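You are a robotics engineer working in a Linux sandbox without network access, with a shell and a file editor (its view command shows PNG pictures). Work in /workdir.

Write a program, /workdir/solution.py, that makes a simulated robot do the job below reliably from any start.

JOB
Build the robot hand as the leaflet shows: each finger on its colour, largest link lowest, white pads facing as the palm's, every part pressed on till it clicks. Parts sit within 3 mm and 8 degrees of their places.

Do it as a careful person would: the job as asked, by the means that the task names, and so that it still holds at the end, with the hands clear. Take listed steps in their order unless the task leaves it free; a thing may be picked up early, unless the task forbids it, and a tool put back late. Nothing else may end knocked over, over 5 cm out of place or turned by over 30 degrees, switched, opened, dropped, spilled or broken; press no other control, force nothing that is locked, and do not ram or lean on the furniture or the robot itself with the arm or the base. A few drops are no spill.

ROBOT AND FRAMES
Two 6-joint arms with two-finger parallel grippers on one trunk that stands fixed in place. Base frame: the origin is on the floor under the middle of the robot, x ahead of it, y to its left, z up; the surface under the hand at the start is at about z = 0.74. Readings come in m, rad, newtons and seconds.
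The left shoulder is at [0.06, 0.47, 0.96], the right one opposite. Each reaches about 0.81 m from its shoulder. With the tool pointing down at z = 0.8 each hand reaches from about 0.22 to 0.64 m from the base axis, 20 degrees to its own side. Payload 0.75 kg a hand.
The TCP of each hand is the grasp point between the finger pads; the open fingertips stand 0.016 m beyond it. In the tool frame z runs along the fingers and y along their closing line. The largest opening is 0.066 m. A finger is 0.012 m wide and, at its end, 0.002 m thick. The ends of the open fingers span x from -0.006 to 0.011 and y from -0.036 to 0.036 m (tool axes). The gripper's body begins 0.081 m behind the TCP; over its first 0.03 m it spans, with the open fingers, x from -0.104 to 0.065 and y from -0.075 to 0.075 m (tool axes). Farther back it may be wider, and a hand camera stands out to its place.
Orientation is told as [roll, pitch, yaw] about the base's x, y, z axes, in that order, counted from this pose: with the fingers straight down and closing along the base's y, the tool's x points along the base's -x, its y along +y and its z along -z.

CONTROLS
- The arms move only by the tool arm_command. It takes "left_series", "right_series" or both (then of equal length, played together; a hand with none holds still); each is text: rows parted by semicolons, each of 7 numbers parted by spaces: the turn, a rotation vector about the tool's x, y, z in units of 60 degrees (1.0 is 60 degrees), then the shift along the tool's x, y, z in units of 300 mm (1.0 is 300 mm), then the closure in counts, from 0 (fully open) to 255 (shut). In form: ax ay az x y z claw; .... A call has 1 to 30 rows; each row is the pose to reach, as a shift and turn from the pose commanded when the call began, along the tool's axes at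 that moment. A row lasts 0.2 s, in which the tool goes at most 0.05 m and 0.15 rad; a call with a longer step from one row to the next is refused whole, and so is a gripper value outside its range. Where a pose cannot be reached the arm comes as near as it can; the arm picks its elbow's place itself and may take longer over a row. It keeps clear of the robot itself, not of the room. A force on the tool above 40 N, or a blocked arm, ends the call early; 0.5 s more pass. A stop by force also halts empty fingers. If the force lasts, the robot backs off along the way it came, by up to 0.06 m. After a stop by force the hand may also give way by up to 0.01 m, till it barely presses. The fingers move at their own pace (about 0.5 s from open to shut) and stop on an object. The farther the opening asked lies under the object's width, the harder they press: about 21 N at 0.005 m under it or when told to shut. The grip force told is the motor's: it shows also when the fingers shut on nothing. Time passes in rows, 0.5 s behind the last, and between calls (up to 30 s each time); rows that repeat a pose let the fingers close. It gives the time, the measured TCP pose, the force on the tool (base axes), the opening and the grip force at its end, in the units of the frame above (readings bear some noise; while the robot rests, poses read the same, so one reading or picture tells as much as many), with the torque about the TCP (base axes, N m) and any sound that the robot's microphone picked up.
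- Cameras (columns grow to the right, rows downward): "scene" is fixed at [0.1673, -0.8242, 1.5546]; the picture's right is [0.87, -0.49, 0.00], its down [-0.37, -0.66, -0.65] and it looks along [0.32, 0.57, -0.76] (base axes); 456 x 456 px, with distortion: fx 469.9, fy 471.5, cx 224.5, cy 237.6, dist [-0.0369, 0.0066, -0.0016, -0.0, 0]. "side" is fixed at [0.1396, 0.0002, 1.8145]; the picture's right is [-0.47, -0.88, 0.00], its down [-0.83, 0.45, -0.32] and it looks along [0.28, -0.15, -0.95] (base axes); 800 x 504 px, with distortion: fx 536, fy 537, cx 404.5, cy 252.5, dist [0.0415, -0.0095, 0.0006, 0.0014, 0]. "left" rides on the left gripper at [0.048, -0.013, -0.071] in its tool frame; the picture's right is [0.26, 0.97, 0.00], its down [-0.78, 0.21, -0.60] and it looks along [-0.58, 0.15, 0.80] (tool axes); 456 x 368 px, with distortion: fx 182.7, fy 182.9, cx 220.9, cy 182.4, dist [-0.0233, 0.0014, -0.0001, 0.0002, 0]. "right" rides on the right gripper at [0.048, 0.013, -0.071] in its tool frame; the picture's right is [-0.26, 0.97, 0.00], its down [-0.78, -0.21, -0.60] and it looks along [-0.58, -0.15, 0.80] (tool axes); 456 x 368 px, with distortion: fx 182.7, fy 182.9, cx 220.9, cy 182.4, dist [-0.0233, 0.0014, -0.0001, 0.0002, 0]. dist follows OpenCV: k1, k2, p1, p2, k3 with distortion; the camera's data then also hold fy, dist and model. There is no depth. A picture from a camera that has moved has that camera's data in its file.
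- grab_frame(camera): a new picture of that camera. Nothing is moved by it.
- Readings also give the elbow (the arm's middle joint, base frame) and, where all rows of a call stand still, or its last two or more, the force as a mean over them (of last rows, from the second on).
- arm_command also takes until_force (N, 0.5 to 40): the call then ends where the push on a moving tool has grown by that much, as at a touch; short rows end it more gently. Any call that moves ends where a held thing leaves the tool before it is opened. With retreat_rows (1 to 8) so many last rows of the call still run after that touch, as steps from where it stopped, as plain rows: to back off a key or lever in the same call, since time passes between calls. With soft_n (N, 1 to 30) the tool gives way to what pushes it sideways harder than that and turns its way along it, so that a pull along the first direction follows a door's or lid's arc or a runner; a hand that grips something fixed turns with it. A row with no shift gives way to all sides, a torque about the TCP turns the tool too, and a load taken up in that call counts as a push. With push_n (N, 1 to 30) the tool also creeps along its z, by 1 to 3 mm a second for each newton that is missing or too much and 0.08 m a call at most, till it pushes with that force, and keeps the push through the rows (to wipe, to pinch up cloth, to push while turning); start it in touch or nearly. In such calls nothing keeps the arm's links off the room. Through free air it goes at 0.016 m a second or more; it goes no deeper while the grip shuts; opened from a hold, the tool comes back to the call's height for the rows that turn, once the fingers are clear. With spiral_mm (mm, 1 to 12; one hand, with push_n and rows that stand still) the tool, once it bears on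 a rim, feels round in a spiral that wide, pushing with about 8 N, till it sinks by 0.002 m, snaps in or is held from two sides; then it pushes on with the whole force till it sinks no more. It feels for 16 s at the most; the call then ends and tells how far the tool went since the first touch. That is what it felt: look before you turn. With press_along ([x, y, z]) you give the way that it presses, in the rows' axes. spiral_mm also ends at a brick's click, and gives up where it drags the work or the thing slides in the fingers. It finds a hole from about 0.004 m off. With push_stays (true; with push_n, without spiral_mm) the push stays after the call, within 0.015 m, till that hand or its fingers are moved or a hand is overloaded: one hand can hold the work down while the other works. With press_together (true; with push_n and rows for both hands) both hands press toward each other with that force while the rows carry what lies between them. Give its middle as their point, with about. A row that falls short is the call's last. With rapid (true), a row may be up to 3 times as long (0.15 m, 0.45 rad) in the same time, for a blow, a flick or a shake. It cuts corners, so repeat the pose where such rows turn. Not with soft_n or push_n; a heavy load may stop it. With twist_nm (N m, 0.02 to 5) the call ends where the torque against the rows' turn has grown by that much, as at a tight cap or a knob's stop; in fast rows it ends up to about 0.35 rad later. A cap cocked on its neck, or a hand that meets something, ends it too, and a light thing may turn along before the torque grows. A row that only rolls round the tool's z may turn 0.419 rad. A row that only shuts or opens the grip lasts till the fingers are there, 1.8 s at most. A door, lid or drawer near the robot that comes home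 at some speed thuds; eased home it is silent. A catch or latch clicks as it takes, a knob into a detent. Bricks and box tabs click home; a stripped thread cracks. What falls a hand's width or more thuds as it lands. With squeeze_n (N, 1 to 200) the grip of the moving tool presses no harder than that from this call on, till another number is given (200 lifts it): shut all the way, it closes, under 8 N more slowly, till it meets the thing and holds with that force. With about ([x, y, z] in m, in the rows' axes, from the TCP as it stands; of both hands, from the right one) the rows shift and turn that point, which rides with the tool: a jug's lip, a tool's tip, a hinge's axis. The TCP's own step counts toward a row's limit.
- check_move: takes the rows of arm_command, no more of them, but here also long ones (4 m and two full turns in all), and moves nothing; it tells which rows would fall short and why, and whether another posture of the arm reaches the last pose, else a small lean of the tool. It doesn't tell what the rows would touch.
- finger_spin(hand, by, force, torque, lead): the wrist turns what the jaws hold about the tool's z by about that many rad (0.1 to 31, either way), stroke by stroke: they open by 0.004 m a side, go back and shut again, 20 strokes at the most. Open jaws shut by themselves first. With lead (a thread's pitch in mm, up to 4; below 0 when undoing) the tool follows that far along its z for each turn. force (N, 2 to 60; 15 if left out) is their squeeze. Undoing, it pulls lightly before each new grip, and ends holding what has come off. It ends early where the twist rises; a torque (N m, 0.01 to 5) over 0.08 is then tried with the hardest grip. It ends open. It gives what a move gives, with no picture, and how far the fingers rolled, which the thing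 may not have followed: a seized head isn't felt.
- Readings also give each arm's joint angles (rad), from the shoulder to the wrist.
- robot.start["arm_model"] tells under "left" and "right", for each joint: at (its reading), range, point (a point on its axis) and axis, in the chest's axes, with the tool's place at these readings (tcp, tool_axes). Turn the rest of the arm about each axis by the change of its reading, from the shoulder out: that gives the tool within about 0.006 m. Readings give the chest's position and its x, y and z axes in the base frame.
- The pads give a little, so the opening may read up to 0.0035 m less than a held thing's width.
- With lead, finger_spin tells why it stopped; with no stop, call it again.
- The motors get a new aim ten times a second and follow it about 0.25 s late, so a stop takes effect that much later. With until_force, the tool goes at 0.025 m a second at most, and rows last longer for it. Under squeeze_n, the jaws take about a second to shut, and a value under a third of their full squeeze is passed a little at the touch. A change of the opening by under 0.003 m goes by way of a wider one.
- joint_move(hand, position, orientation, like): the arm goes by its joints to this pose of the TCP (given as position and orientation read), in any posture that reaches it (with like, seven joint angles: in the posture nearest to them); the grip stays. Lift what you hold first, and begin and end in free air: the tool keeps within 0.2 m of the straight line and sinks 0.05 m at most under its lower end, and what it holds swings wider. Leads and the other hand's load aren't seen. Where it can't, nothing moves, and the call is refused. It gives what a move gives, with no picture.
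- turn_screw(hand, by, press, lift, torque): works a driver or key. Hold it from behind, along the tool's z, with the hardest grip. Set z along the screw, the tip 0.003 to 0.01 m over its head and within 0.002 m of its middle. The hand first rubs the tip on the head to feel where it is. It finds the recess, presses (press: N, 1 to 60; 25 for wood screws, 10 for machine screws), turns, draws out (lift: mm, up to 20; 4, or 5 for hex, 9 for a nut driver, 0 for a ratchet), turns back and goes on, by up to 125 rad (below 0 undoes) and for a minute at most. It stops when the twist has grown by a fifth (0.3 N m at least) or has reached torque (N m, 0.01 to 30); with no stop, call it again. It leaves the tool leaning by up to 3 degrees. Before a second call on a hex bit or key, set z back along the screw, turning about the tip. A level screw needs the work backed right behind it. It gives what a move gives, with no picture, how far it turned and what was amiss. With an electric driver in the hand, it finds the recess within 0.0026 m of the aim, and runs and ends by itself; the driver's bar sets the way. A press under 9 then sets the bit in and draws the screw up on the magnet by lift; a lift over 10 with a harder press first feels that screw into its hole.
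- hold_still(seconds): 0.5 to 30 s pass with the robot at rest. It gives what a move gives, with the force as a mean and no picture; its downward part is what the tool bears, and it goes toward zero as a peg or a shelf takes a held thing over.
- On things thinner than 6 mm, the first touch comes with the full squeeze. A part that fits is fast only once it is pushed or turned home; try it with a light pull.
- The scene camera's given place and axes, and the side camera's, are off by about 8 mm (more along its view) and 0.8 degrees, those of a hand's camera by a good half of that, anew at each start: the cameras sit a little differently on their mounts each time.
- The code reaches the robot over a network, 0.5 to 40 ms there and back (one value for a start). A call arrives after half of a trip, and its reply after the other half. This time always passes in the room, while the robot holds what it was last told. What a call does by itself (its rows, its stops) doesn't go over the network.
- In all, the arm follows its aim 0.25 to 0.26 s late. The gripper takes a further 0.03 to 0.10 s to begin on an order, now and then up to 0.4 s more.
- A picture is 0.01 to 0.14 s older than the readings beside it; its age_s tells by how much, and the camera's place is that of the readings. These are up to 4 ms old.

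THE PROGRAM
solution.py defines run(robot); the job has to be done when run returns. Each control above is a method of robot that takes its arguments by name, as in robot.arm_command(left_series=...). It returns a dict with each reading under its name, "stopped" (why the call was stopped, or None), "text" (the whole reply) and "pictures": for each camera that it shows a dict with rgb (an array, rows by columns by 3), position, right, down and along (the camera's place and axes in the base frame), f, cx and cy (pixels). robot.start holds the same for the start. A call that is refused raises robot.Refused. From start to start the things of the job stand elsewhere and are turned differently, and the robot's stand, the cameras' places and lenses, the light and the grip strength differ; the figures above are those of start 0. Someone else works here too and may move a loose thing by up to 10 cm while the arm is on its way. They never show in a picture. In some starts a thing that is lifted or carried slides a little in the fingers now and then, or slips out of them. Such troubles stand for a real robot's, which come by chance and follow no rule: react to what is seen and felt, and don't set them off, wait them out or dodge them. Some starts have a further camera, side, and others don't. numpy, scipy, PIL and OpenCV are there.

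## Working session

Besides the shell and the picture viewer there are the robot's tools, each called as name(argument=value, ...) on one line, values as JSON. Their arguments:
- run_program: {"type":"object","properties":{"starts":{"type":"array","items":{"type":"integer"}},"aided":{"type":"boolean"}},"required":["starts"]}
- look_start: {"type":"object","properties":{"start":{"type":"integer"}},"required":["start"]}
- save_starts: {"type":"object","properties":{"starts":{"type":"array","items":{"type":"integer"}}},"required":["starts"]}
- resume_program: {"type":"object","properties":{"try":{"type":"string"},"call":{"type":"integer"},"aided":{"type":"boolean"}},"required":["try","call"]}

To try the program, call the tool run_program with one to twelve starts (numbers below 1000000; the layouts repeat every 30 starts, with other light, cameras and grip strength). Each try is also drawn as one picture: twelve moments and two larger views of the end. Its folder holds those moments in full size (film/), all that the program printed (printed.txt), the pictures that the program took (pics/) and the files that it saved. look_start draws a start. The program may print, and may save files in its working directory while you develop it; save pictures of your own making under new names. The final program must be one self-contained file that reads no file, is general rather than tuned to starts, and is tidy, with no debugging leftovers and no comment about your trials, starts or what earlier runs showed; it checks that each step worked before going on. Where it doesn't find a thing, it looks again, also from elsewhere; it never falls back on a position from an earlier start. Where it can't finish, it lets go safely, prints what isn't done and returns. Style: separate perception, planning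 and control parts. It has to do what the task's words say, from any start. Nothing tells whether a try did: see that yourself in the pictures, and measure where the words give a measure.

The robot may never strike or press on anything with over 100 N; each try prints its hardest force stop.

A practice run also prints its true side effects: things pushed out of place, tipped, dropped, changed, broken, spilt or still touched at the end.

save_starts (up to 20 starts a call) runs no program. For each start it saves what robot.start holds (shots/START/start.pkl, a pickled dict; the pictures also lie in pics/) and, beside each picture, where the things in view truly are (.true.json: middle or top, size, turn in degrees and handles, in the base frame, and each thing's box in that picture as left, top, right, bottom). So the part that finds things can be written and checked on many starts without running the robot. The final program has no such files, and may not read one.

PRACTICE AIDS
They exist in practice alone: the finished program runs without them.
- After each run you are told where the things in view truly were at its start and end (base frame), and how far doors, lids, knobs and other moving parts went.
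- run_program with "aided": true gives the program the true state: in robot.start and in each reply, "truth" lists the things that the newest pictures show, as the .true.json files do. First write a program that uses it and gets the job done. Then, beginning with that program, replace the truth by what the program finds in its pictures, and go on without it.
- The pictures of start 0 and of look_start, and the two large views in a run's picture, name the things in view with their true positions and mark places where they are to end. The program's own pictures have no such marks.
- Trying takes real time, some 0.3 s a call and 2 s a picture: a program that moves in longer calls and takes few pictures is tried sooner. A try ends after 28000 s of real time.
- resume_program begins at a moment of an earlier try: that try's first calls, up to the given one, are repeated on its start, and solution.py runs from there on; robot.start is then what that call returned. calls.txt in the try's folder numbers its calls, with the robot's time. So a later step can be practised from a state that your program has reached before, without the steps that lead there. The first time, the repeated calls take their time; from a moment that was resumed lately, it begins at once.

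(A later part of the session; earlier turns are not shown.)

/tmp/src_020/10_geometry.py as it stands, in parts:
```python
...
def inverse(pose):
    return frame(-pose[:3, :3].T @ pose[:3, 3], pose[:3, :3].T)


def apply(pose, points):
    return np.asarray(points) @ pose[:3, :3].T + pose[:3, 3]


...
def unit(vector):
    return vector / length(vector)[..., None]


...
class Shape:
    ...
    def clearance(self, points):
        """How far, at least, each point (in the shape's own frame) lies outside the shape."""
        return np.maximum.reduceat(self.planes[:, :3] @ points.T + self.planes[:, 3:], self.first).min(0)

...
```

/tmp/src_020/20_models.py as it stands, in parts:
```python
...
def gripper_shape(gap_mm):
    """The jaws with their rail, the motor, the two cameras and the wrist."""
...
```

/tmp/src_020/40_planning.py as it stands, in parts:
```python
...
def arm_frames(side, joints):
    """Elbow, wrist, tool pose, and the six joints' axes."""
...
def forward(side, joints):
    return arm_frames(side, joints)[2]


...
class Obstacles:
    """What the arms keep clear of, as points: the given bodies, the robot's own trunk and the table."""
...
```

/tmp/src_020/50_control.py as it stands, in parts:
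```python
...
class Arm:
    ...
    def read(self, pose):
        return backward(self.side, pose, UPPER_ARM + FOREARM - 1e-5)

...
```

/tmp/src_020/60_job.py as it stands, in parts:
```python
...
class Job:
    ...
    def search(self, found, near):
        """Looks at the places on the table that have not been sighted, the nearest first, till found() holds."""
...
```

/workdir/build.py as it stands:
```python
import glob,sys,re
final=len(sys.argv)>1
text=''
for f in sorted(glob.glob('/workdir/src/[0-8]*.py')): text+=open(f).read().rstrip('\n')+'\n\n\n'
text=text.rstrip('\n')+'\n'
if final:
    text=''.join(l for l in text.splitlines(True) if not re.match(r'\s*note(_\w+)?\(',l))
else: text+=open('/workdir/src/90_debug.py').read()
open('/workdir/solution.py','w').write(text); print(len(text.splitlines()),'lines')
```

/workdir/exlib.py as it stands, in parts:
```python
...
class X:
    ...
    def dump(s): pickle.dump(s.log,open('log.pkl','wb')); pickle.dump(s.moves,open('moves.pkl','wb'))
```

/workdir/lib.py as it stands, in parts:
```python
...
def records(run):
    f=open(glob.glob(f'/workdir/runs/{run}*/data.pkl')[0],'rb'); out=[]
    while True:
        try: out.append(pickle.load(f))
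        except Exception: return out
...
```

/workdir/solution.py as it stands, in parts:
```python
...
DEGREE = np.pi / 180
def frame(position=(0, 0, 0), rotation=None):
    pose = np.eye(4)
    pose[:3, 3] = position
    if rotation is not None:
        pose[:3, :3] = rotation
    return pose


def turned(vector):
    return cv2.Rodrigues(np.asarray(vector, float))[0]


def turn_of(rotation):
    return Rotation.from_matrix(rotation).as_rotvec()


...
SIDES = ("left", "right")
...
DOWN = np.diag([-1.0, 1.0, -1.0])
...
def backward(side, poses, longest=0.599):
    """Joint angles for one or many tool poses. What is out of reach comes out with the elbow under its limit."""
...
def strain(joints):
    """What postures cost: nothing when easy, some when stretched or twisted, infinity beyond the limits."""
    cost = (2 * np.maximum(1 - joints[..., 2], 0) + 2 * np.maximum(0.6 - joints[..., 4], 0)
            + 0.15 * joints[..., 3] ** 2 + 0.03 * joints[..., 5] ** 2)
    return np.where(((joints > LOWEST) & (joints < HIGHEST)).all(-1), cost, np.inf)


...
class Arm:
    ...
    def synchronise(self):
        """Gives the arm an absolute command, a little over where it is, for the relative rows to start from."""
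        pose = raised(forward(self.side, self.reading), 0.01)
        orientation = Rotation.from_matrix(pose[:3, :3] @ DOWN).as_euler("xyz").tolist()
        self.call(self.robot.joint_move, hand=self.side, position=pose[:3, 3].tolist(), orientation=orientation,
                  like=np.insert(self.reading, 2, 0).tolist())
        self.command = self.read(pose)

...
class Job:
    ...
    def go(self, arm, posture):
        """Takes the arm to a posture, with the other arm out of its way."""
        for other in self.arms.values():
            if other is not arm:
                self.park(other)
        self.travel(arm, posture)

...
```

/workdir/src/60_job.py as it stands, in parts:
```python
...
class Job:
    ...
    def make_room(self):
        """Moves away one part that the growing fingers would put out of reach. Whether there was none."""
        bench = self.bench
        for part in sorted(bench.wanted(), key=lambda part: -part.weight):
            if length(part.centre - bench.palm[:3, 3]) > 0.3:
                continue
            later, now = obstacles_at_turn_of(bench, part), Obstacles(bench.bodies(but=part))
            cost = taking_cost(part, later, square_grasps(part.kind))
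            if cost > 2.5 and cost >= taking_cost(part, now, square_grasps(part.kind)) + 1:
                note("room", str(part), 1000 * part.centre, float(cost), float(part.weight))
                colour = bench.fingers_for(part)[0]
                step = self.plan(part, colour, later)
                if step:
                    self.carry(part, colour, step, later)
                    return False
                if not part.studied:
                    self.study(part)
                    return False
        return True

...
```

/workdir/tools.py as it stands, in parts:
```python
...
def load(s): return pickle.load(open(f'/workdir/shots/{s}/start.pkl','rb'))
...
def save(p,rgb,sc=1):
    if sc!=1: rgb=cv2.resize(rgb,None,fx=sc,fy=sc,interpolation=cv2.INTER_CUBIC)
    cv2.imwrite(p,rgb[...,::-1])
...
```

```bash
cd /workdir && cat > t61.py <<'E'
from lib import *
import sys,re
np.set_printoptions(linewidth=200,suppress=True,precision=0)
ob=Obstacles([])
for run in sys.argv[1:]:
    for r in records(run):
        if r[0]=='move' and r[-1] and ('out of reach' in r[-1][0]) and (run!='020_start2/' or r[1]<160):
            _,n,side,cmd,rd=r[:5]; gap=r[9]
            t=forward(side,cmd); g=gripper_shape(round(gap*1000)); 
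            d=g.clearance(apply(inverse(t),ob.trunk)); c=apply(t,g.corners)
            el,wr,_,_=arm_frames(side,cmd)
            print(run,n,side,re.sub(r'.*\((row.*)\)',r'\1',r[-1][0])[:75],'| tcp',1000*t[:3,3],'z',(100*t[:3,2]),'clear %.0f'%(1000*d.min()),'minx',1000*c[c[:,0].argmin()],g.corners[c[:,0].argmin()]*1000,'wr',1000*wr,'q',np.degrees(cmd),'dq',np.degrees(rd-cmd))
E
sed -i 's#runs/{run}\*/data.pkl#runs/{run}{"" if run.endswith("/") else "*/"}data.pkl#' lib.py; sed -i "s#f=open(glob.glob(f'/workdir/runs/{run}{\"\" if run.endswith(\"/\") else \"\*/\"}data.pkl')\[0\],'rb')#f=open(sorted(glob.glob(f'/workdir/runs/{run.rstrip(chr(47))}*/data.pkl'),key=len)[0],'rb')#" lib.py; grep -n "f=open" lib.py; OMP_NUM_THREADS=1 python t61.py 016_start0 020_start13 020_start17 020_start2/ 020_start21 020_start25 020_start3 020_start5 020_start7 020_start9 020_start11 020_start29 020_start1
```

```text
7:    f=open(sorted(glob.glob(f'/workdir/runs/{run.rstrip(chr(47))}*/data.pkl'),key=len)[0],'rb'); out=[]
016_start0 347 right row 3: the arm would meet the robot's body; short by 0.004 m and 0.0 rad | tcp [251. -68. 766.] z [  2. -22. -98.] clear 33 minx [170. -24. 859.] [ -29.   76. -102.] wr [246. -24. 962.] q [ 67.  42.  86.  -7.  64. -24.] dq [-0. -0.  0.  0.  1. -0.]
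016_start0 737 right row 3: the arm would meet the robot's body; short by 0.004 m and 0.0 rad | tcp [251. -76. 769.] z [  2.  29. -96.] clear 37 minx [172. -78. 873.] [  29.  -76. -102.] wr [ 247. -134.  960.] q [ 61.  29. 113.  18.  24. 136.] dq [-0. -0. -0. -0.  1.  0.]
020_start13 284 right row 5: the arm would meet the robot's body; short by 0.004 m and 0.0 rad | tcp [289.  93. 771.] z [ 25.  13. -96.] clear 13 minx [154.  46. 877.] [-105.  -23. -142.] wr [238.  68. 963.] q [  72.   58.   53.  -14.   58. -131.] dq [-0.  0.  0.  0.  1. -0.]
020_start17 76 right row 5: the arm would meet the robot's body; short by 0.005 m and 0.0 rad | tcp [230. -28. 781.] z [   1.    4. -100.] clear 17 minx [152.  -6. 883.] [ -29.   76. -102.] wr [229. -35. 981.] q [ 69.  37.  90.   0.  50. -24.] dq [-0. -0. -0.  1.  1. -0.]
020_start2/ 88 left row 5: the arm would meet the robot's body; short by 0.006 m and 0.0 rad | tcp [ 311. -101.  800.] z [ 46. -22. -86.] clear 20 minx [152. -60. 869.] [-105.   23. -142.] wr [218. -57. 971.] q [-73.  53.  61.  31.  48. 110.] dq [ 0. -1. -1. -1.  2.  2.]
020_start2/ 89 left row 2: the arm would meet the robot's body; short by 0.004 m and 0.0 rad | tcp [314. -96. 776.] z [ 47. -21. -86.] clear 25 minx [155. -57. 845.] [-105.   23. -142.] wr [221. -54. 948.] q [-73.  55.  62.  32.  46. 109.] dq [-0. -3. -1. -3.  3.  4.]
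020_start2/ 107 right row 3: the arm would meet the robot's body; short by 0.006 m and 0.0 rad | tcp [260. -83. 790.] z [ 53. -28. -80.] clear 13 minx [ 96. -16. 958.] [  42.  -18. -240.] wr [155. -28. 951.] q [ 78.  39.  95. -40.  64. 131.] dq [-0. -1.  1.  0.  0. -0.]
020_start2/ 108 right row 1: the arm would meet the robot's body; short by 0.003 m and 0.0 rad | tcp [259. -83. 769.] z [ 52. -28. -81.] clear 2 minx [ 95. -16. 937.] [  42.  -18. -240.] wr [154. -28. 930.] q [ 78.  41.  95. -40.  62. 132.] dq [-0. -3.  1.  1.  2. -2.]
020_start2/ 119 right row 1: the arm would meet the robot's body; short by 0.004 m and 0.017 rad | tcp [260. -92. 783.] z [ 54. -27. -80.] clear 4 minx [ 94. -27. 949.] [  42.  -18. -240.] wr [153. -38. 943.] q [ 78.  38.  98. -41.  62. 131.] dq [-0. -1. -2.  3.  3. -1.]
020_start2/ 120 right row 3: the arm would meet the robot's body; short by 0.009 m and 0.0 rad | tcp [260. -96. 758.] z [ 54. -27. -80.] clear -9 minx [ 93. -30. 924.] [  42.  -18. -240.] wr [152. -41. 918.] q [ 78.  41.  98. -43.  60. 133.] dq [ 0. -4. -2.  4.  6. -3.]
020_start2/ 138 left row 5: the arm would meet the robot's body; short by 0.007 m and 0.017 rad | tcp [276. -80. 760.] z [ 54. -26. -80.] clear 7 minx [108. -21. 928.] [  42.  -18. -240.] wr [168. -28. 920.] q [-78.  51.  76.  49.  39. -91.] dq [ 1. -4.  0. -4.  3.  7.]
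020_start2/ 140 left row 3: the arm would meet the robot's body; short by 0.006 m and 0.017 rad | tcp [268. -85. 756.] z [ 54. -28. -80.] clear -1 minx [100. -23. 922.] [  42.  -18. -240.] wr [160. -30. 915.] q [-79.  52.  76.  50.  38. -93.] dq [ 2. -5.  0. -6.  4. 11.]
020_start2/ 154 left row 2: the arm would meet the robot's body; short by 0.018 m and 0.017 rad | tcp [273. -86. 812.] z [ 53. -29. -80.] clear 19 minx [107. -21. 979.] [  42.  -18. -240.] wr [167. -29. 972.] q [-78.  45.  76.  44.  41. -85.] dq [ 2.  4.  0.  1. -0. -1.]
020_start2/ 155 left row 3: the arm would meet the robot's body; short by 0.005 m and 0.017 rad | tcp [270. -97. 818.] z [ 54. -32. -78.] clear 19 minx [103. -24. 981.] [  42.  -18. -240.] wr [163. -33. 974.] q [-78.  46.  75.  45.  41. -85.] dq [ 2.  4.  1.  1. -0. -0.]
020_start2/ 157 left row 1: the arm would meet the robot's body; short by 0.006 m and 0.017 rad | tcp [269. -92. 855.] z [ 53. -31. -79.] clear 26 minx [ 104.  -22. 1020.] [  42.  -18. -240.] wr [ 163.  -31. 1013.] q [-78.  41.  75.  41.  44. -80.] dq [ 2.  8.  1.  5. -4. -6.]
020_start2/ 159 left row 4: the arm would meet the robot's body; short by 0.014 m and 0.0 rad | tcp [269. -92. 855.] z [ 53. -31. -79.] clear 25 minx [ 104.  -22. 1021.] [  42.  -18. -240.] wr [ 164.  -30. 1013.] q [-78.  41.  75.  41.  44. -80.] dq [  2.  10.   1.   7.  -5. -11.]
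020_start21 223 right row 2: the arm would meet the robot's body; short by 0.004 m and 0.0 rad | tcp [311. -93. 785.] z [ 41. -32. -85.] clear 33 minx [167. -13. 852.] [-105.   23. -142.] wr [229. -28. 955.] q [ 69.  41.  88. -33.  65. -56.] dq [ 0. -2.  1.  0.  1. -0.]
020_start25 154 right row 4: the arm would meet the robot's body; short by 0.011 m and 0.0 rad | tcp [308. -44. 790.] z [ 43. -26. -86.] clear 28 minx [159.  24. 860.] [-105.   23. -142.] wr [222.   8. 963.] q [ 71.  45.  79. -32.  67. -60.] dq [ 0. -1. -0.  1.  2. -2.]
020_start25 155 right row 4: the arm would meet the robot's body; short by 0.006 m and 0.0 rad | tcp [305. -43. 770.] z [ 44. -26. -86.] clear 30 minx [155.  24. 838.] [-105.   23. -142.] wr [218.   9. 942.] q [ 72.  47.  79. -33.  65. -58.] dq [-0. -4. -0.  2.  3. -4.]
020_start3 310 right row 4: the arm would meet the robot's body; short by 0.007 m and 0.017 rad | tcp [325. 144. 797.] z [ 61.  34. -71.] clear 35 minx [143.  61. 938.] [ -42.  -18. -240.] wr [202.  76. 940.] q [  75.   60.   54.  -48.   43. -107.] dq [ 1. -1. -3.  1.  5.  3.]
020_start3 311 right row 9: the arm would meet the robot's body; short by 0.007 m and 0.017 rad | tcp [330. 137. 771.] z [ 61.  33. -72.] clear 34 minx [149.  55. 914.] [ -42.  -18. -240.] wr [208.  71. 915.] q [  75.   62.   55.  -49.   42. -107.] dq [ 1. -4. -4.  2.  7.  2.]
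020_start3 312 right row 4: the arm would meet the robot's body; short by 0.005 m and 0.017 rad | tcp [330. 132. 767.] z [ 60.  32. -73.] clear 32 minx [151.  51. 912.] [ -42.  -18. -240.] wr [209.  69. 913.] q [  75.   61.   56.  -49.   41. -109.] dq [ 1. -3. -5.  2.  9.  2.]
020_start3 313 right row 11: the arm would meet the robot's body; short by 0.008 m and 0.017 rad | tcp [328. 127. 741.] z [ 60.  31. -74.] clear 19 minx [151.  46. 889.] [ -42.  -18. -240.] wr [209.  65. 889.] q [  74.   64.   57.  -50.   40. -108.] dq [ 1. -5. -4.  2. 10.  2.]
020_start3 314 right row 3: the arm would meet the robot's body; short by 0.012 m and 0.035 rad | tcp [326. 122. 737.] z [ 59.  30. -75.] clear 19 minx [151.  75. 900.] [ -18.  -42. -240.] wr [208.  62. 887.] q [  74.   63.   58.  -49.   40. -110.] dq [ 1. -5. -5.  2. 13.  3.]
020_start3 315 right row 10: the arm would meet the robot's body; short by 0.005 m and 0.017 rad | tcp [323. 116. 712.] z [ 58.  30. -76.] clear 13 minx [149.  70. 878.] [ -18.  -42. -240.] wr [207.  57. 864.] q [  74.   65.   58.  -51.   38. -109.] dq [ 1. -6. -5.  3. 16.  2.]
020_start3 326 right row 2: the arm would meet the robot's body; short by 0.004 m and 0.0 rad | tcp [323. 145. 787.] z [ 48.  25. -84.] clear 33 minx [168.  83. 850.] [-105.  -23. -142.] wr [227.  95. 956.] q [  74.   66.   38.  -28.   56. -126.] dq [-0.  0. -1.  1.  2. -1.]
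020_start3 327 right row 2: the arm would meet the robot's body; short by 0.004 m and 0.0 rad | tcp [321. 144. 766.] z [ 48.  25. -84.] clear 34 minx [167.  82. 828.] [-105.  -23. -142.] wr [226.  95. 934.] q [  74.   68.   38.  -29.   54. -124.] dq [-0. -1. -2.  1.  4. -2.]
020_start9 503 right row 2: joint 5 at its end (1 is at the shoulder); short by 0.017 m and 0.0  | tcp [ 437. -196. 1018.] z [-40. -17. -90.] clear 218 minx [ 408. -196. 1122.] [ 65.  28. -82.] wr [ 518. -162. 1198.] q [ 34.  48.  26.   7. 131.   0.] dq [-0.  3.  4. -0. -6. -1.]
```

```bash
cd /workdir && ls runs/020_start2/film | head -20; python - <<'E'
from PIL import Image
a=Image.open('start0/pics/000_side.png').convert('RGB'); b=Image.open('start0/pics/000_scene.png').convert('RGB')
import glob
c=Image.open(sorted(glob.glob('runs/020_start2/film/*'))[8]).convert('RGB')
im=Image.new('RGB',(800+456,504+456)); im.paste(a,(0,0)); im.paste(b,(800,0)); im.paste(c.resize((456,456)),(0,504)); im=im.point(lambda v:int(255*(v/255)**0.6)); im.save('/tmp/s.png')
E
```

```text
00_0s.png
01_32s.png
02_71s.png
03_107s.png
04_172s.png
05_244s.png
06_321s.png
07_470s.png
08_582s.png
09_729s.png
10_1021s.png
11_1088s.png
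```

View /tmp/s.png

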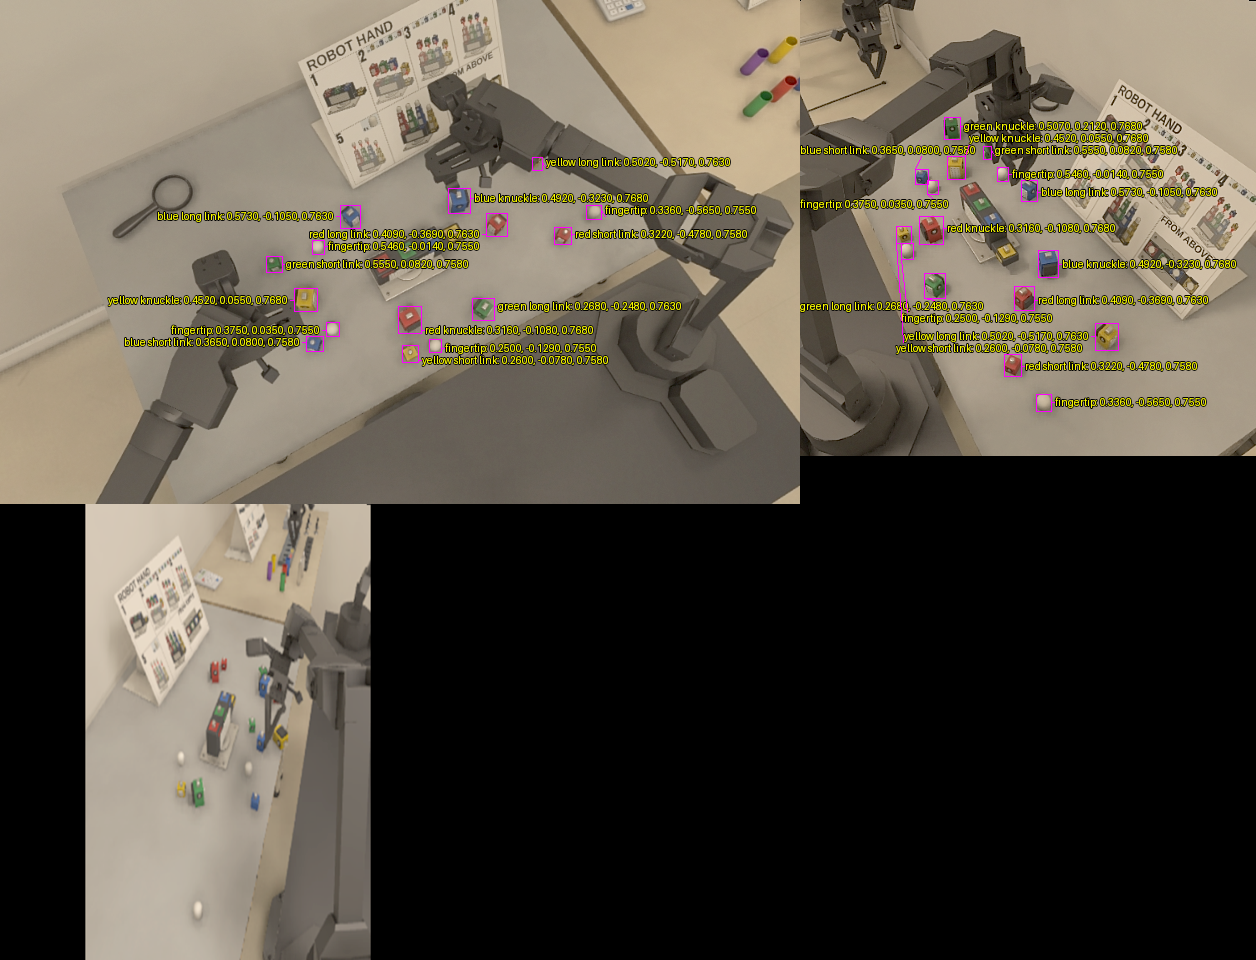

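```bash
cd /workdir && python build.py && cat >> solution.py <<'E'

def run(robot):
    rng = np.random.default_rng(1); out = []
    job = Job(robot)
    for side in SIDES:
        arm = job.arms[side]; arm.synchronise()
    for side in SIDES:
        arm = job.arms[side]
        job.go(arm, backward(side, frame((0.36, 0.05 if side == 'left' else -0.05, 0.98), turned(Z * (-0.9 if side == 'left' else 0.9)) @ DOWN)))
        n = 0
        while n < 260:
            R = turned(Z * rng.uniform(-np.pi, np.pi)) @ turned(X * rng.normal() * 0.1) @ turned(Y * rng.uniform(-55, 55) * DEGREE) @ DOWN
            y, z = rng.uniform(-0.4, 0.4), rng.uniform(0.755, 0.80) if rng.random() < 0.6 else rng.uniform(0.8, 0.9)
            if rng.random() < 0.6: poses = np.array([frame((x, y, z), R) for x in 0.37 - 0.006 * np.arange(30)])
            else:
                x = rng.uniform(0.22, 0.34); poses = np.array([frame((x, y, zz), R) for zz in 0.9 - 0.005 * np.arange(30)])
            q = backward(side, poses)
            if not np.isfinite(strain(q)).all(): continue
            ob = Obstacles([]); g = gripper_shape(40)
            if g.clearance(apply(inverse(poses[-1]), ob.trunk)).min() > 0.04: continue
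            shifts = [inverse(forward(side, arm.command)) @ p for p in poses]
            numbers = [(*turn_of(s[:3, :3]) / (60 * DEGREE), *s[:3, 3] / 0.3) for s in shifts]
            series = ";".join(" ".join(f"{x:.6f}" for x in row) + " 100" for row in numbers)
            try: r = robot.check_move(**{f"{side}_series": series}); t = r['text']
            except robot.Refused as e: t = 'REFUSED ' + str(e)
            if n < 3: print(t[:700])
            out.append((side, poses, t)); n += 1
    pickle.dump(out, open('probe.pkl', 'wb'))
E
```

```text
2252 lines
```

run_program(starts=[2], aided=true)

```text
start 2: the program ran to its end; ended at 25 s after 526 calls; force stops 0; side effects: none; picture: runs/021_start2/film.png
truly, at the start (base frame, m): red knuckle middle [0.583, -0.237, 0.768], turned -70.0 degrees; red long link middle [0.314, -0.233, 0.763], turned 16.0 degrees; red short link middle [0.566, -0.3, 0.758], turned 100.0 degrees; fingertip middle [0.349, 0.044, 0.755], turned 129.0 degrees; green knuckle middle [0.481, 0.172, 0.768], turned -56.0 degrees; green long link middle [0.39, -0.303, 0.763], turned 130.0 degrees; green short link middle [0.379, -0.095, 0.758], turned 113.0 degrees; fingertip middle [0.425, -0.467, 0.755], turned -65.0 degrees; blue knuckle middle [0.371, -0.246, 0.768], turned -100.0 degrees; blue long link middle [0.326, -0.047, 0.763], turned 77.0 degrees; blue short link middle [0.591, -0.02, 0.758], turned -56.0 degrees; fingertip middle [0.382, 0.396, 0.755], turned 140.0 degrees; yellow knuckle middle [0.474, 0.303, 0.768], turned 141.0 degrees; yellow long link middle [0.306, -0.342, 0.763], turned 172.0 degrees; yellow short link middle [0.539, 0.174, 0.758], turned -166.0 degrees; fingertip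 middle [0.58, 0.095, 0.755], turned 94.0 degrees
truly, at the end (base frame, m): red knuckle middle [0.583, -0.237, 0.768], turned -70.0 degrees; red long link middle [0.314, -0.233, 0.763], turned 16.0 degrees; red short link middle [0.566, -0.3, 0.758], turned 100.0 degrees; fingertip middle [0.349, 0.044, 0.755], turned 129.0 degrees; green knuckle middle [0.481, 0.172, 0.768], turned -56.0 degrees; green long link middle [0.39, -0.303, 0.763], turned 130.0 degrees; green short link middle [0.379, -0.095, 0.758], turned 113.0 degrees; fingertip middle [0.425, -0.467, 0.755], turned -65.0 degrees; blue knuckle middle [0.371, -0.246, 0.768], turned -100.0 degrees; blue long link middle [0.326, -0.047, 0.763], turned 77.0 degrees; blue short link middle [0.591, -0.02, 0.758], turned -56.0 degrees; fingertip middle [0.382, 0.396, 0.755], turned 140.0 degrees; yellow knuckle middle [0.474, 0.303, 0.768], turned 141.0 degrees; yellow long link middle [0.306, -0.342, 0.763], turned 172.0 degrees; yellow short link middle [0.539, 0.174, 0.758], turned -166.0 degrees; fingertip middle [0.58, 0.095, 0.755], turned 94.0 degrees
left hand would fall short: row 30 (row 30: the arm would meet the robot's body; short by 0.008 m and 0.0 rad; no clear posture reaches the last pose from here)
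every row is in reach
left hand would fall short: row 27, 28, 29, 30 (row 27: the arm would meet the robot's body; short by 0.008 m and 0.0 rad; no clear posture reaches the last pose from here)
right hand would fall short: row 25, 26, 27, 28, 29, 30 (row 25: the arm would meet the robot's body; short by 0.007 m and 0.0 rad; no clear posture reaches the last pose from here)
right hand would fall short: row 19, 20, 21, 22, 23, 24, 25, 26, 27, 28, 29, 30 (row 19: the arm would meet the robot's body; short by 0.005 m and 0.0 rad; no clear posture reaches the last pose from here)
right hand would fall short: row 30 (row 30: the arm would meet the robot's body; short by 0.007 m and 0.0 rad; no clear posture reaches the last pose from here)
```

```bash
cd /workdir && python build.py && cat > t62.py <<'E'
from lib import *
import re,collections
np.set_printoptions(linewidth=200,suppress=True,precision=0)
D=pickle.load(open('runs/021_start2/probe.pkl','rb')); ob=Obstacles([]); g=gripper_shape(40)
B=[];F=[];other=collections.Counter()
for side,poses,t in D:
    m=re.search(r"\(row (\d+): (.*?); short by ([\d.]+) m",t)
    if not m: F.append((side,poses[-1])); continue
    if 'body' not in m[2]: other[m[2]]+=1; continue
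    i=int(m[1])-1
    if i==0: other['first']+=1; continue
    d=unit(poses[1][:3,3]-poses[0][:3,3]); p=frame(-d*float(m[3]))@poses[i]
    B.append((side,p,d))
print(len(B),len(F),other)
pickle.dump((B,F),open('probe2.pkl','wb'))
rows=[]
for side,p,d in B:
    loc=apply(inverse(p),ob.trunk); h=np.maximum.reduceat(g.planes[:,:3]@loc.T+g.planes[:,3:],g.first); k=h.min(1).argmin(); j=h[k].argmin()
    rows.append((k-len(g.first),1000*h.min(),*1000*ob.trunk[j],*1000*loc[j],d[2]))
rows=np.array(rows)
for k in np.unique(rows[:,0]):
    r=rows[rows[:,0]==k]; print(k,len(r),np.percentile(r[:,1],[0,10,50,90,100]))
import matplotlib; matplotlib.use('agg'); import matplotlib.pyplot as plt
f,a=plt.subplots(1,2,figsize=(13,5)); a[0].scatter(rows[:,3],rows[:,1],c=rows[:,0]); a[1].scatter(rows[:,4],rows[:,1],c=rows[:,0]); plt.savefig('/tmp/s.png')
print('free',np.percentile([1000*g.clearance(apply(inverse(p),ob.trunk)).min() for s,p in F],[0,10,50,90,100]))
E
OMP_NUM_THREADS=1 python t62.py
```

```text
2252 lines
384 136 Counter()
-9.0 9 [18. 23. 34. 41. 51.]
-8.0 5 [ 3. 14. 32. 35. 36.]
-7.0 5 [29. 33. 41. 51. 57.]
-6.0 5 [20. 20. 21. 29. 29.]
-5.0 203 [-1. 12. 25. 38. 52.]
-4.0 42 [-1.  1. 21. 38. 47.]
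-3.0 3 [ 7. 11. 25. 33. 34.]
-2.0 77 [-19. -14.  10.  36.  42.]
-1.0 35 [-12.  -9.  12.  33.  37.]Traceback (most recent call last):
  File "/workdir/t62.py", line 23, in <module>
    import matplotlib; matplotlib.use('agg'); import matplotlib.pyplot as plt
    ^^^^^^^^^^^^^^^^^
ModuleNotFoundError: No module named 'matplotlib'
```

```bash
cd /workdir && python - <<'E'
s=open('t62.py').read()
s=s[:s.index('import matplotlib')]+'''
for lo in range(-450,450,75):
    r=rows[(rows[:,3]>=lo)&(rows[:,3]<lo+75)]
    if len(r): print(lo,len(r),np.percentile(r[:,1],[0,10,50,90,100]))
for lo in range(740,1020,20):
    r=rows[(rows[:,4]>=lo)&(rows[:,4]<lo+20)]
    if len(r): print('z',lo,len(r),np.percentile(r[:,1],[0,10,50,90,100]))
print('free',np.percentile([1000*g.clearance(apply(inverse(p),ob.trunk)).min() for s,p in F],[0,10,50,90,100]))
'''
open('t62.py','w').write(s)
E
OMP_NUM_THREADS=1 python t62.py | tail -28
```

```text
-3.0 3 [ 7. 11. 25. 33. 34.]
-2.0 77 [-19. -14.  10.  36.  42.]
-1.0 35 [-12.  -9.  12.  33.  37.]
-450 18 [-1.  2. 12. 39. 44.]
-375 14 [ 9. 16. 26. 42. 42.]
-300 21 [-6. -3. 21. 33. 46.]
-225 42 [-15.  -8.  22.  34.  44.]
-150 38 [-12.   7.  26.  37.  39.]
-75 57 [-19.  -6.  19.  35.  51.]
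0 65 [-15.  -2.  24.  38.  52.]
75 19 [-9. -1. 24. 40. 57.]
150 55 [-17.   5.  26.  38.  42.]
225 25 [-17.  15.  23.  38.  42.]
300 14 [ 2. 15. 26. 35. 42.]
375 15 [-1.  5. 18. 37. 45.]
z 740 3 [42. 44. 51. 55. 57.]
z 760 2 [38. 40. 45. 50. 52.]
z 780 2 [34. 34. 37. 40. 41.]
z 800 5 [31. 31. 36. 42. 44.]
z 820 13 [18. 27. 34. 39. 40.]
z 840 18 [18. 22. 35. 40. 42.]
z 860 7 [-19. -17.  -9.  11.  17.]
z 880 317 [-17.   0.  22.  36.  47.]
z 900 9 [-1.  3. 12. 25. 36.]
z 920 5 [-1. -0.  5. 26. 35.]
z 940 1 [45. 45. 45. 45. 45.]
z 1000 2 [-10.  -6.  13.  31.  36.]
free [-21.   3.  23.  37.  40.]
```

```bash
cd /workdir && cat > t63.py <<'E'
from lib import *
np.set_printoptions(linewidth=200,suppress=True,precision=0)
B,F=pickle.load(open('probe2.pkl','rb')); g=gripper_shape(40)
B=[b for b in B if abs(b[1][1,3])<0.27]; F=[b for b in F if abs(b[1][1,3])<0.27]
P=np.array([b[1] for b in B]); cl=g.cloud
W=np.einsum('nij,kj->nki',P[:,:3,:3],cl)+P[:,None,:3,3]
def sd(W,xm,zt):
    a,b=W[...,0]-xm,W[...,2]-zt
    return np.hypot(np.maximum(a,0),np.maximum(b,0))+np.minimum(np.maximum(a,b),0)
res=[]
for xm in np.arange(0.08,0.2,0.01):
    for zt in np.arange(0.74,0.92,0.01):
        d=sd(W,xm,zt).min(1); res.append((np.std(d),xm,zt,np.median(d)))
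for r in sorted(res)[:6]: print(np.array(r)*1000)
# spheres
def model(x,P):
    s=x[2:].reshape(-1,4); W=np.einsum('nij,kj->nki',P[:,:3,:3],s[:,:3])+P[:,None,:3,3]
    return (sd(W,x[0],x[1])-s[:,3])
s0=np.array([[0,.07,-.09,.04],[0,-.07,-.09,.04],[-.09,0,-.12,.05],[.05,0,-.08,.05],[0,0,-.2,.07],[0,0,-.14,.07],[0,0,-.25,.07],[0,0,0,.04]])
r=least_squares(lambda x:np.concatenate([model(x,P).min(1),0.02*(x[2:]-s0.ravel())]),np.r_[.13,.84,s0.ravel()],loss='soft_l1',f_scale=0.002)
print(r.x[:2]*1000); m=model(r.x,P); print(np.c_[r.x[2:].reshape(-1,4)*1000,np.bincount(m.argmin(1),minlength=8)]); print(np.percentile(m.min(1)*1000,[0,5,25,50,75,95,100]))
print('free',np.percentile(model(r.x,np.array([f[1] for f in F])).min(1)*1000,[0,5,25,50]))
E
OMP_NUM_THREADS=1 python t63.py
```

```text
[  6. 190. 850. -11.]
[  6. 180. 840.  -1.]
[  7. 190. 860. -15.]
[  7. 180. 850.  -5.]
[  7. 190. 840.  -6.]
[  7. 170. 830.  10.]
[171. 831.]
[[   2.   36.  -62.   43.   79.]
 [   0.  -34.  -55.   42.   67.]
 [ -89.   -2. -116.   32.   55.]
 [  52.  -12.  -82.   18.   26.]
 [  15.    6. -206.   53.    0.]
 [   6.   31. -181.   58.    5.]
 [  -0.   -0. -250.   70.    0.]
 [  -0.   -2.    0.   42.   55.]]
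[-15.  -9.  -2.  -0.   3.   9.  18.]
free [-18. -18.  -5.   5.]
```

```bash
cd /workdir && cat > t64.py <<'E'
from lib import *
np.set_printoptions(linewidth=200,suppress=True,precision=0)
B,F=pickle.load(open('probe2.pkl','rb')); g=gripper_shape(40)
def sd(W,xm,zt):
    a,b=W[...,0]-xm,W[...,2]-zt
    return np.hypot(np.maximum(a,0),np.maximum(b,0))+np.minimum(np.maximum(a,b),0)
cl=g.cloud; sol=np.maximum.reduceat(g.planes[:,:3]@cl.T+g.planes[:,3:],g.first).argmin(0)-len(g.first)
def ev(L,xm,zt):
    P=np.array([b[1] for b in L]); W=np.einsum('nij,kj->nki',P[:,:3,:3],cl)+P[:,None,:3,3]; d=sd(W,xm,zt); j=d.argmin(1)
    return d.min(1)*1000,sol[j],W[np.arange(len(j)),j]*1000,cl[j]*1000
for xm,zt in((.17,.83),(.16,.83),(.16,.82)):
    d,k,w,c=ev(B,xm,zt); d2,k2,w2,c2=ev(F,xm,zt); print(xm,zt)
    for kk in np.unique(k):
        s=(k==kk)&(abs(w[:,1])<330); s2=(k2==kk)&(abs(w2[:,1])<330)
        if s.any(): print(kk,s.sum(),np.percentile(d[s],[0,10,50,90,100]),'free',np.sort(d2[s2])[:5])
d,k,w,c=ev(B,.17,.83)
for kk in(-5,-2):
  s=np.nonzero(k==kk)[0]; s=s[np.argsort(d[s])]
  for i in np.r_[s[:5],s[-6:]]: print(kk,'%.0f'%d[i],w[i],c[i],B[i][0],B[i][1][:3,2]*100,B[i][2])
E
OMP_NUM_THREADS=1 python t64.py
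```

```text
0.17 0.83
-9 30 [12. 13. 18. 20. 21.] free [ 6.  8.  9. 12. 12.]
-8 57 [ 6.  9. 15. 18. 20.] free [ 7. 10. 13. 31.]
-7 25 [11. 13. 19. 20. 20.] free [ 9.  9. 10. 10. 12.]
-6 54 [ 4.  8. 14. 18. 20.] free [18.]
-5 70 [-3.  0.  7. 12. 16.] free [8. 8. 9. 9. 9.]
-4 42 [-7. -3.  4. 10. 15.] free [-3. 10.]
-2 61 [-13.  -5.   9.  10.  16.] free [10. 11. 12. 12. 15.]
-1 1 [5. 5. 5. 5. 5.] free [ 7. 12. 32.]
0.16 0.83
-9 23 [19. 22. 27. 30. 30.] free [16. 16. 17. 18. 20.]
-8 51 [13. 17. 23. 27. 28.] free [17. 23. 41.]
-7 20 [19. 23. 28. 29. 29.] free [17. 17. 17. 18. 19.]
-6 50 [13. 17. 24. 27. 28.] free [28.]
-5 85 [ 5.  8. 16. 22. 26.] free [18. 18. 18. 18. 22.]
-4 37 [-1.  2. 10. 18. 21.] free [ 7. 17. 19. 20.]
-2 67 [-3.  5. 11. 19. 25.] free [11. 12. 14. 14. 19.]
-1 3 [ 2.  3.  7. 10. 11.] free [14. 19. 40.]
0.16 0.82
-9 31 [22. 25. 31. 34. 34.] free [16. 18. 22. 23. 25.]
-8 59 [17. 20. 27. 31. 33.] free [17. 20. 25. 41.]
-7 24 [23. 24. 30. 33. 34.] free [21. 23. 23. 24. 25.]
-6 57 [15. 19. 27. 31. 34.] free []
-5 66 [ 7. 12. 18. 24. 29.] free [19. 22. 22. 22. 23.]
-4 38 [ 3.  7. 15. 20. 26.] free [ 7. 21. 27.]
-2 63 [-3.  5. 20. 23. 29.] free [21. 22. 22. 23. 28.]
-1 1 [18. 18. 18. 18. 18.] free [21. 26. 46.]
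-5 -3 [ 167. -316.  820.] [  29.  -76. -102.] right [ 62. -21. -76.] [ 0.  0. -1.]
-5 -3 [ 167. -126.  819.] [  29.  -76. -102.] left [ 56. -24. -79.] [-1.  0.  0.]
-5 -1 [ 169. -241.  825.] [  29.  -76. -102.] right [ 43. -59. -68.] [-1.  0.  0.]
-5 -1 [166. -70. 829.] [  29.  -76. -102.] left [ 46. -21. -86.] [-1.  0.  0.]
-5 -1 [169. 135. 814.] [  29.   76. -102.] left [ 38.  62. -68.] [-1.  0.  0.]
-5 13 [ 182. -213.  837.] [ 21.  76. -79.] right [-14.  49. -86.] [-1.  0.  0.]
-5 14 [161.   6. 844.] [-21.  76. -79.] right [  3. -15. -99.] [-1.  0.  0.]
-5 14 [172.   6. 844.] [-21. -76. -79.] right [   3.    6. -100.] [-1.  0.  0.]
-5 14 [ 180. -159.  841.] [-21.  76. -79.] right [-27. -63. -73.] [-1.  0.  0.]
-5 15 [ 178. -175.  843.] [ 21. -76. -79.] right [-17. -15. -97.] [-1.  0.  0.]
-5 16 [ 166. -153.  846.] [-21.  76. -79.] right [ 11.  -7. -99.] [-1.  0.  0.]
-2 -13 [157. -66. 761.] [-105.   23. -142.] right [ 78.   8. -62.] [-1.  0.  0.]
-2 -8 [162. -77. 773.] [-105.   23. -142.] left [ 64. -47. -60.] [-1.  0.  0.]
-2 -8 [162. 185. 776.] [-105.  -23. -142.] left [ 68.  25. -69.] [-1.  0.  0.]
-2 -7 [163. -30. 790.] [-105.   23. -142.] right [ 75. -24. -62.] [-1.  0.  0.]
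-2 -7 [163. 220. 787.] [-105.   23. -142.] left [ 72. -10. -69.] [-1.  0.  0.]
-2 11 [111. 240. 841.] [-105.   23. -100.] left [ 45.  -8. -89.] [ 0.  0. -1.]
-2 11 [ 123. -204.  841.] [-105.   23. -100.] right [ 37. -14. -92.] [ 0.  0. -1.]
-2 11 [ 151. -124.  841.] [-105.  -23. -100.] right [ 36.  15. -92.] [ 0.  0. -1.]
-2 12 [182. 274. 832.] [-105.  -23. -121.] left [ 34.  33. -88.] [-1.  0.  0.]
-2 15 [182. 343. 838.] [-105.  -23. -121.] left [ 39.  25. -89.] [-1.  0.  0.]
-2 16 [185.  -1. 833.] [-105.  -23. -114.] right [ 37.   7. -93.] [-1.  0.  0.]
```

```bash
cd /workdir && cat > t65.py <<'E'
from lib import *
import sys
np.set_printoptions(linewidth=200,suppress=True,precision=0)
for run,a,b in(('020_start2',86,96),('020_start3',308,331),('020_start25',153,162),('020_start9',501,508)):
    for r in records(run):
        if r[0]=='move' and a<=r[1]<=b:
            _,n,side,cmd,rd=r[:5]; print(run,n,side,1000*forward(side,cmd)[:3,3],1000*(forward(side,rd)-forward(side,cmd))[:3,3],np.array(r[7]),'SHORT' if r[-1] and 'reach' in r[-1][0] else '')
E
OMP_NUM_THREADS=1 python t65.py; grep -h "out of reach" runs/020_start3/log.txt | head -2 | cut -c1-400
```

```text
020_start2 86 left [ 309. -101.  883.] [ -1.   6. -29.] [ 2. -5. -2.] 
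020_start2 88 left [ 311. -101.  800.] [-1.  1.  7.] [-2.  3. 12.] SHORT
020_start2 89 left [314. -96. 776.] [-5. -5. 31.] [-0. -0. 14.] SHORT
020_start2 90 left [ 313. -105.  816.] [-5.  4. -1.] [-0.  0. -3.] 
020_start2 91 left [ 313. -105.  816.] [-5.  4.  0.] [ 1. -2. -2.] 
020_start2 92 left [ 311. -108.  913.] [-4. -1. -0.] [ 1. -1. -2.] 
020_start2 93 left [ 317.  500. 1064.] [12. -6. 26.] [4. 1. 1.] 
020_start2 94 right [ 309. -110.  861.] [-4. -5. -6.] [-3. -3.  0.] 
020_start2 96 right [ 261. -197.  942.] [-2. -2. -6.] [3. 3. 1.] 
020_start3 308 right [320. 145. 851.] [-1. -3. -4.] [-0.  1.  1.] 
020_start3 310 right [325. 144. 797.] [-5.  6. 32.] [0. 5. 5.] SHORT
020_start3 311 right [330. 137. 771.] [-1.  7. 59.] [-1.  2.  1.] SHORT
020_start3 312 right [330. 132. 767.] [ 0.  7. 59.] [-1.  0.  1.] SHORT
020_start3 313 right [328. 127. 741.] [ 2.  7. 74.] [1. 2. 1.] SHORT
020_start3 314 right [326. 122. 737.] [ 6.  2. 76.] [ 0.  4. -0.] SHORT
020_start3 315 right [323. 116. 712.] [10.  0. 93.] [ 1. -2.  1.] SHORT
020_start3 316 right [323. 116. 712.] [10.  0. 92.] [-1. -1.  2.] 
020_start3 317 right [341. 103. 789.] [ 2. -9. 69.] [ 0.  1. -3.] 
020_start3 319 right [329. 106. 796.] [-0. -1. -4.] [1. 1. 1.] 
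020_start3 321 right [298. 136. 832.] [ 0. -4. -9.] [-1. -2.  1.] 
020_start3 323 right [328. 142. 847.] [-4. -2. -7.] [-0.  2.  1.] 
020_start3 325 right [325. 143. 796.] [ 1. -5. -8.] [-0. -3.  1.] 
020_start3 326 right [323. 145. 787.] [ 3. -4. -1.] [0. 1. 1.] SHORT
020_start3 327 right [321. 144. 766.] [ 4. -4. 17.] [ 0. -1.  3.] SHORT
020_start3 328 right [321. 144. 766.] [ 4. -4. 15.] [-1. -3.  1.] 
020_start3 329 right [325. 150. 852.] [  2.  -6. -12.] [ 0. -0. -2.] 
020_start3 331 right [327. 120. 847.] [ -3.  -6. -27.] [ 4.  7. -3.] 
020_start25 154 right [308. -44. 790.] [-4.  1. 12.] [ 0. -2.  8.] SHORT
020_start25 155 right [305. -43. 770.] [-0.  1. 32.] [ 1.  2. 10.] SHORT
020_start25 156 right [309. -38. 806.] [-4. -5. 11.] [-0. -0. -3.] 
020_start25 157 right [309. -38. 806.] [-4. -5. 13.] [ 1.  2. -1.] 
020_start25 158 right [309. -36. 907.] [-2. -2. 12.] [ 0.  1. -2.] 
020_start25 159 right [ 324. -501. 1060.] [ 7.  1. 27.] [ 4. -0.  2.] 
020_start25 160 left [311. -51. 855.] [-4.  5. -9.] [-2.  5. -0.] 
020_start25 162 left [312. -50. 817.] [-2.  3. -5.] [-1.  0.  2.] 
020_start9 501 right [ 452. -186.  972.] [-2. -3. -7.] [-6. -3. -1.] 
020_start9 502 right [ 452. -186.  972.] [-2. -3. -7.] [-5. -4. -1.] 
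020_start9 503 right [ 437. -196. 1018.] [  9.   6. -50.] [8. 6. 1.] SHORT
020_start9 504 right [ 437. -196. 1018.] [  9.   6. -50.] [8. 5. 2.] 
020_start9 505 right [ 436. -196. 1024.] [ 10.   6. -51.] [7. 4. 1.] 
020_start9 506 right [ 436. -196. 1024.] [ 10.   6. -51.] [8. 4. 0.] 
020_start9 507 right [ 435. -197. 1030.] [  9.   7. -50.] [6. 4. 0.] 
020_start9 508 right [ 435. -197. 1030.] [  9.   7. -50.] [5. 3. 0.] 
1151 665.7 c310 p52   reply ["right hand out of reach, approached as far as the arm can: row 4 (row 4: the arm would meet the robot's body; short by 0.007 m and 0.017 rad)"]
1153 668.1 c311 p52   reply ["right hand out of reach, approached as far as the arm can: row 9 (row 9: the arm would meet the robot's body; short by 0.007 m and 0.017 rad)"]
```

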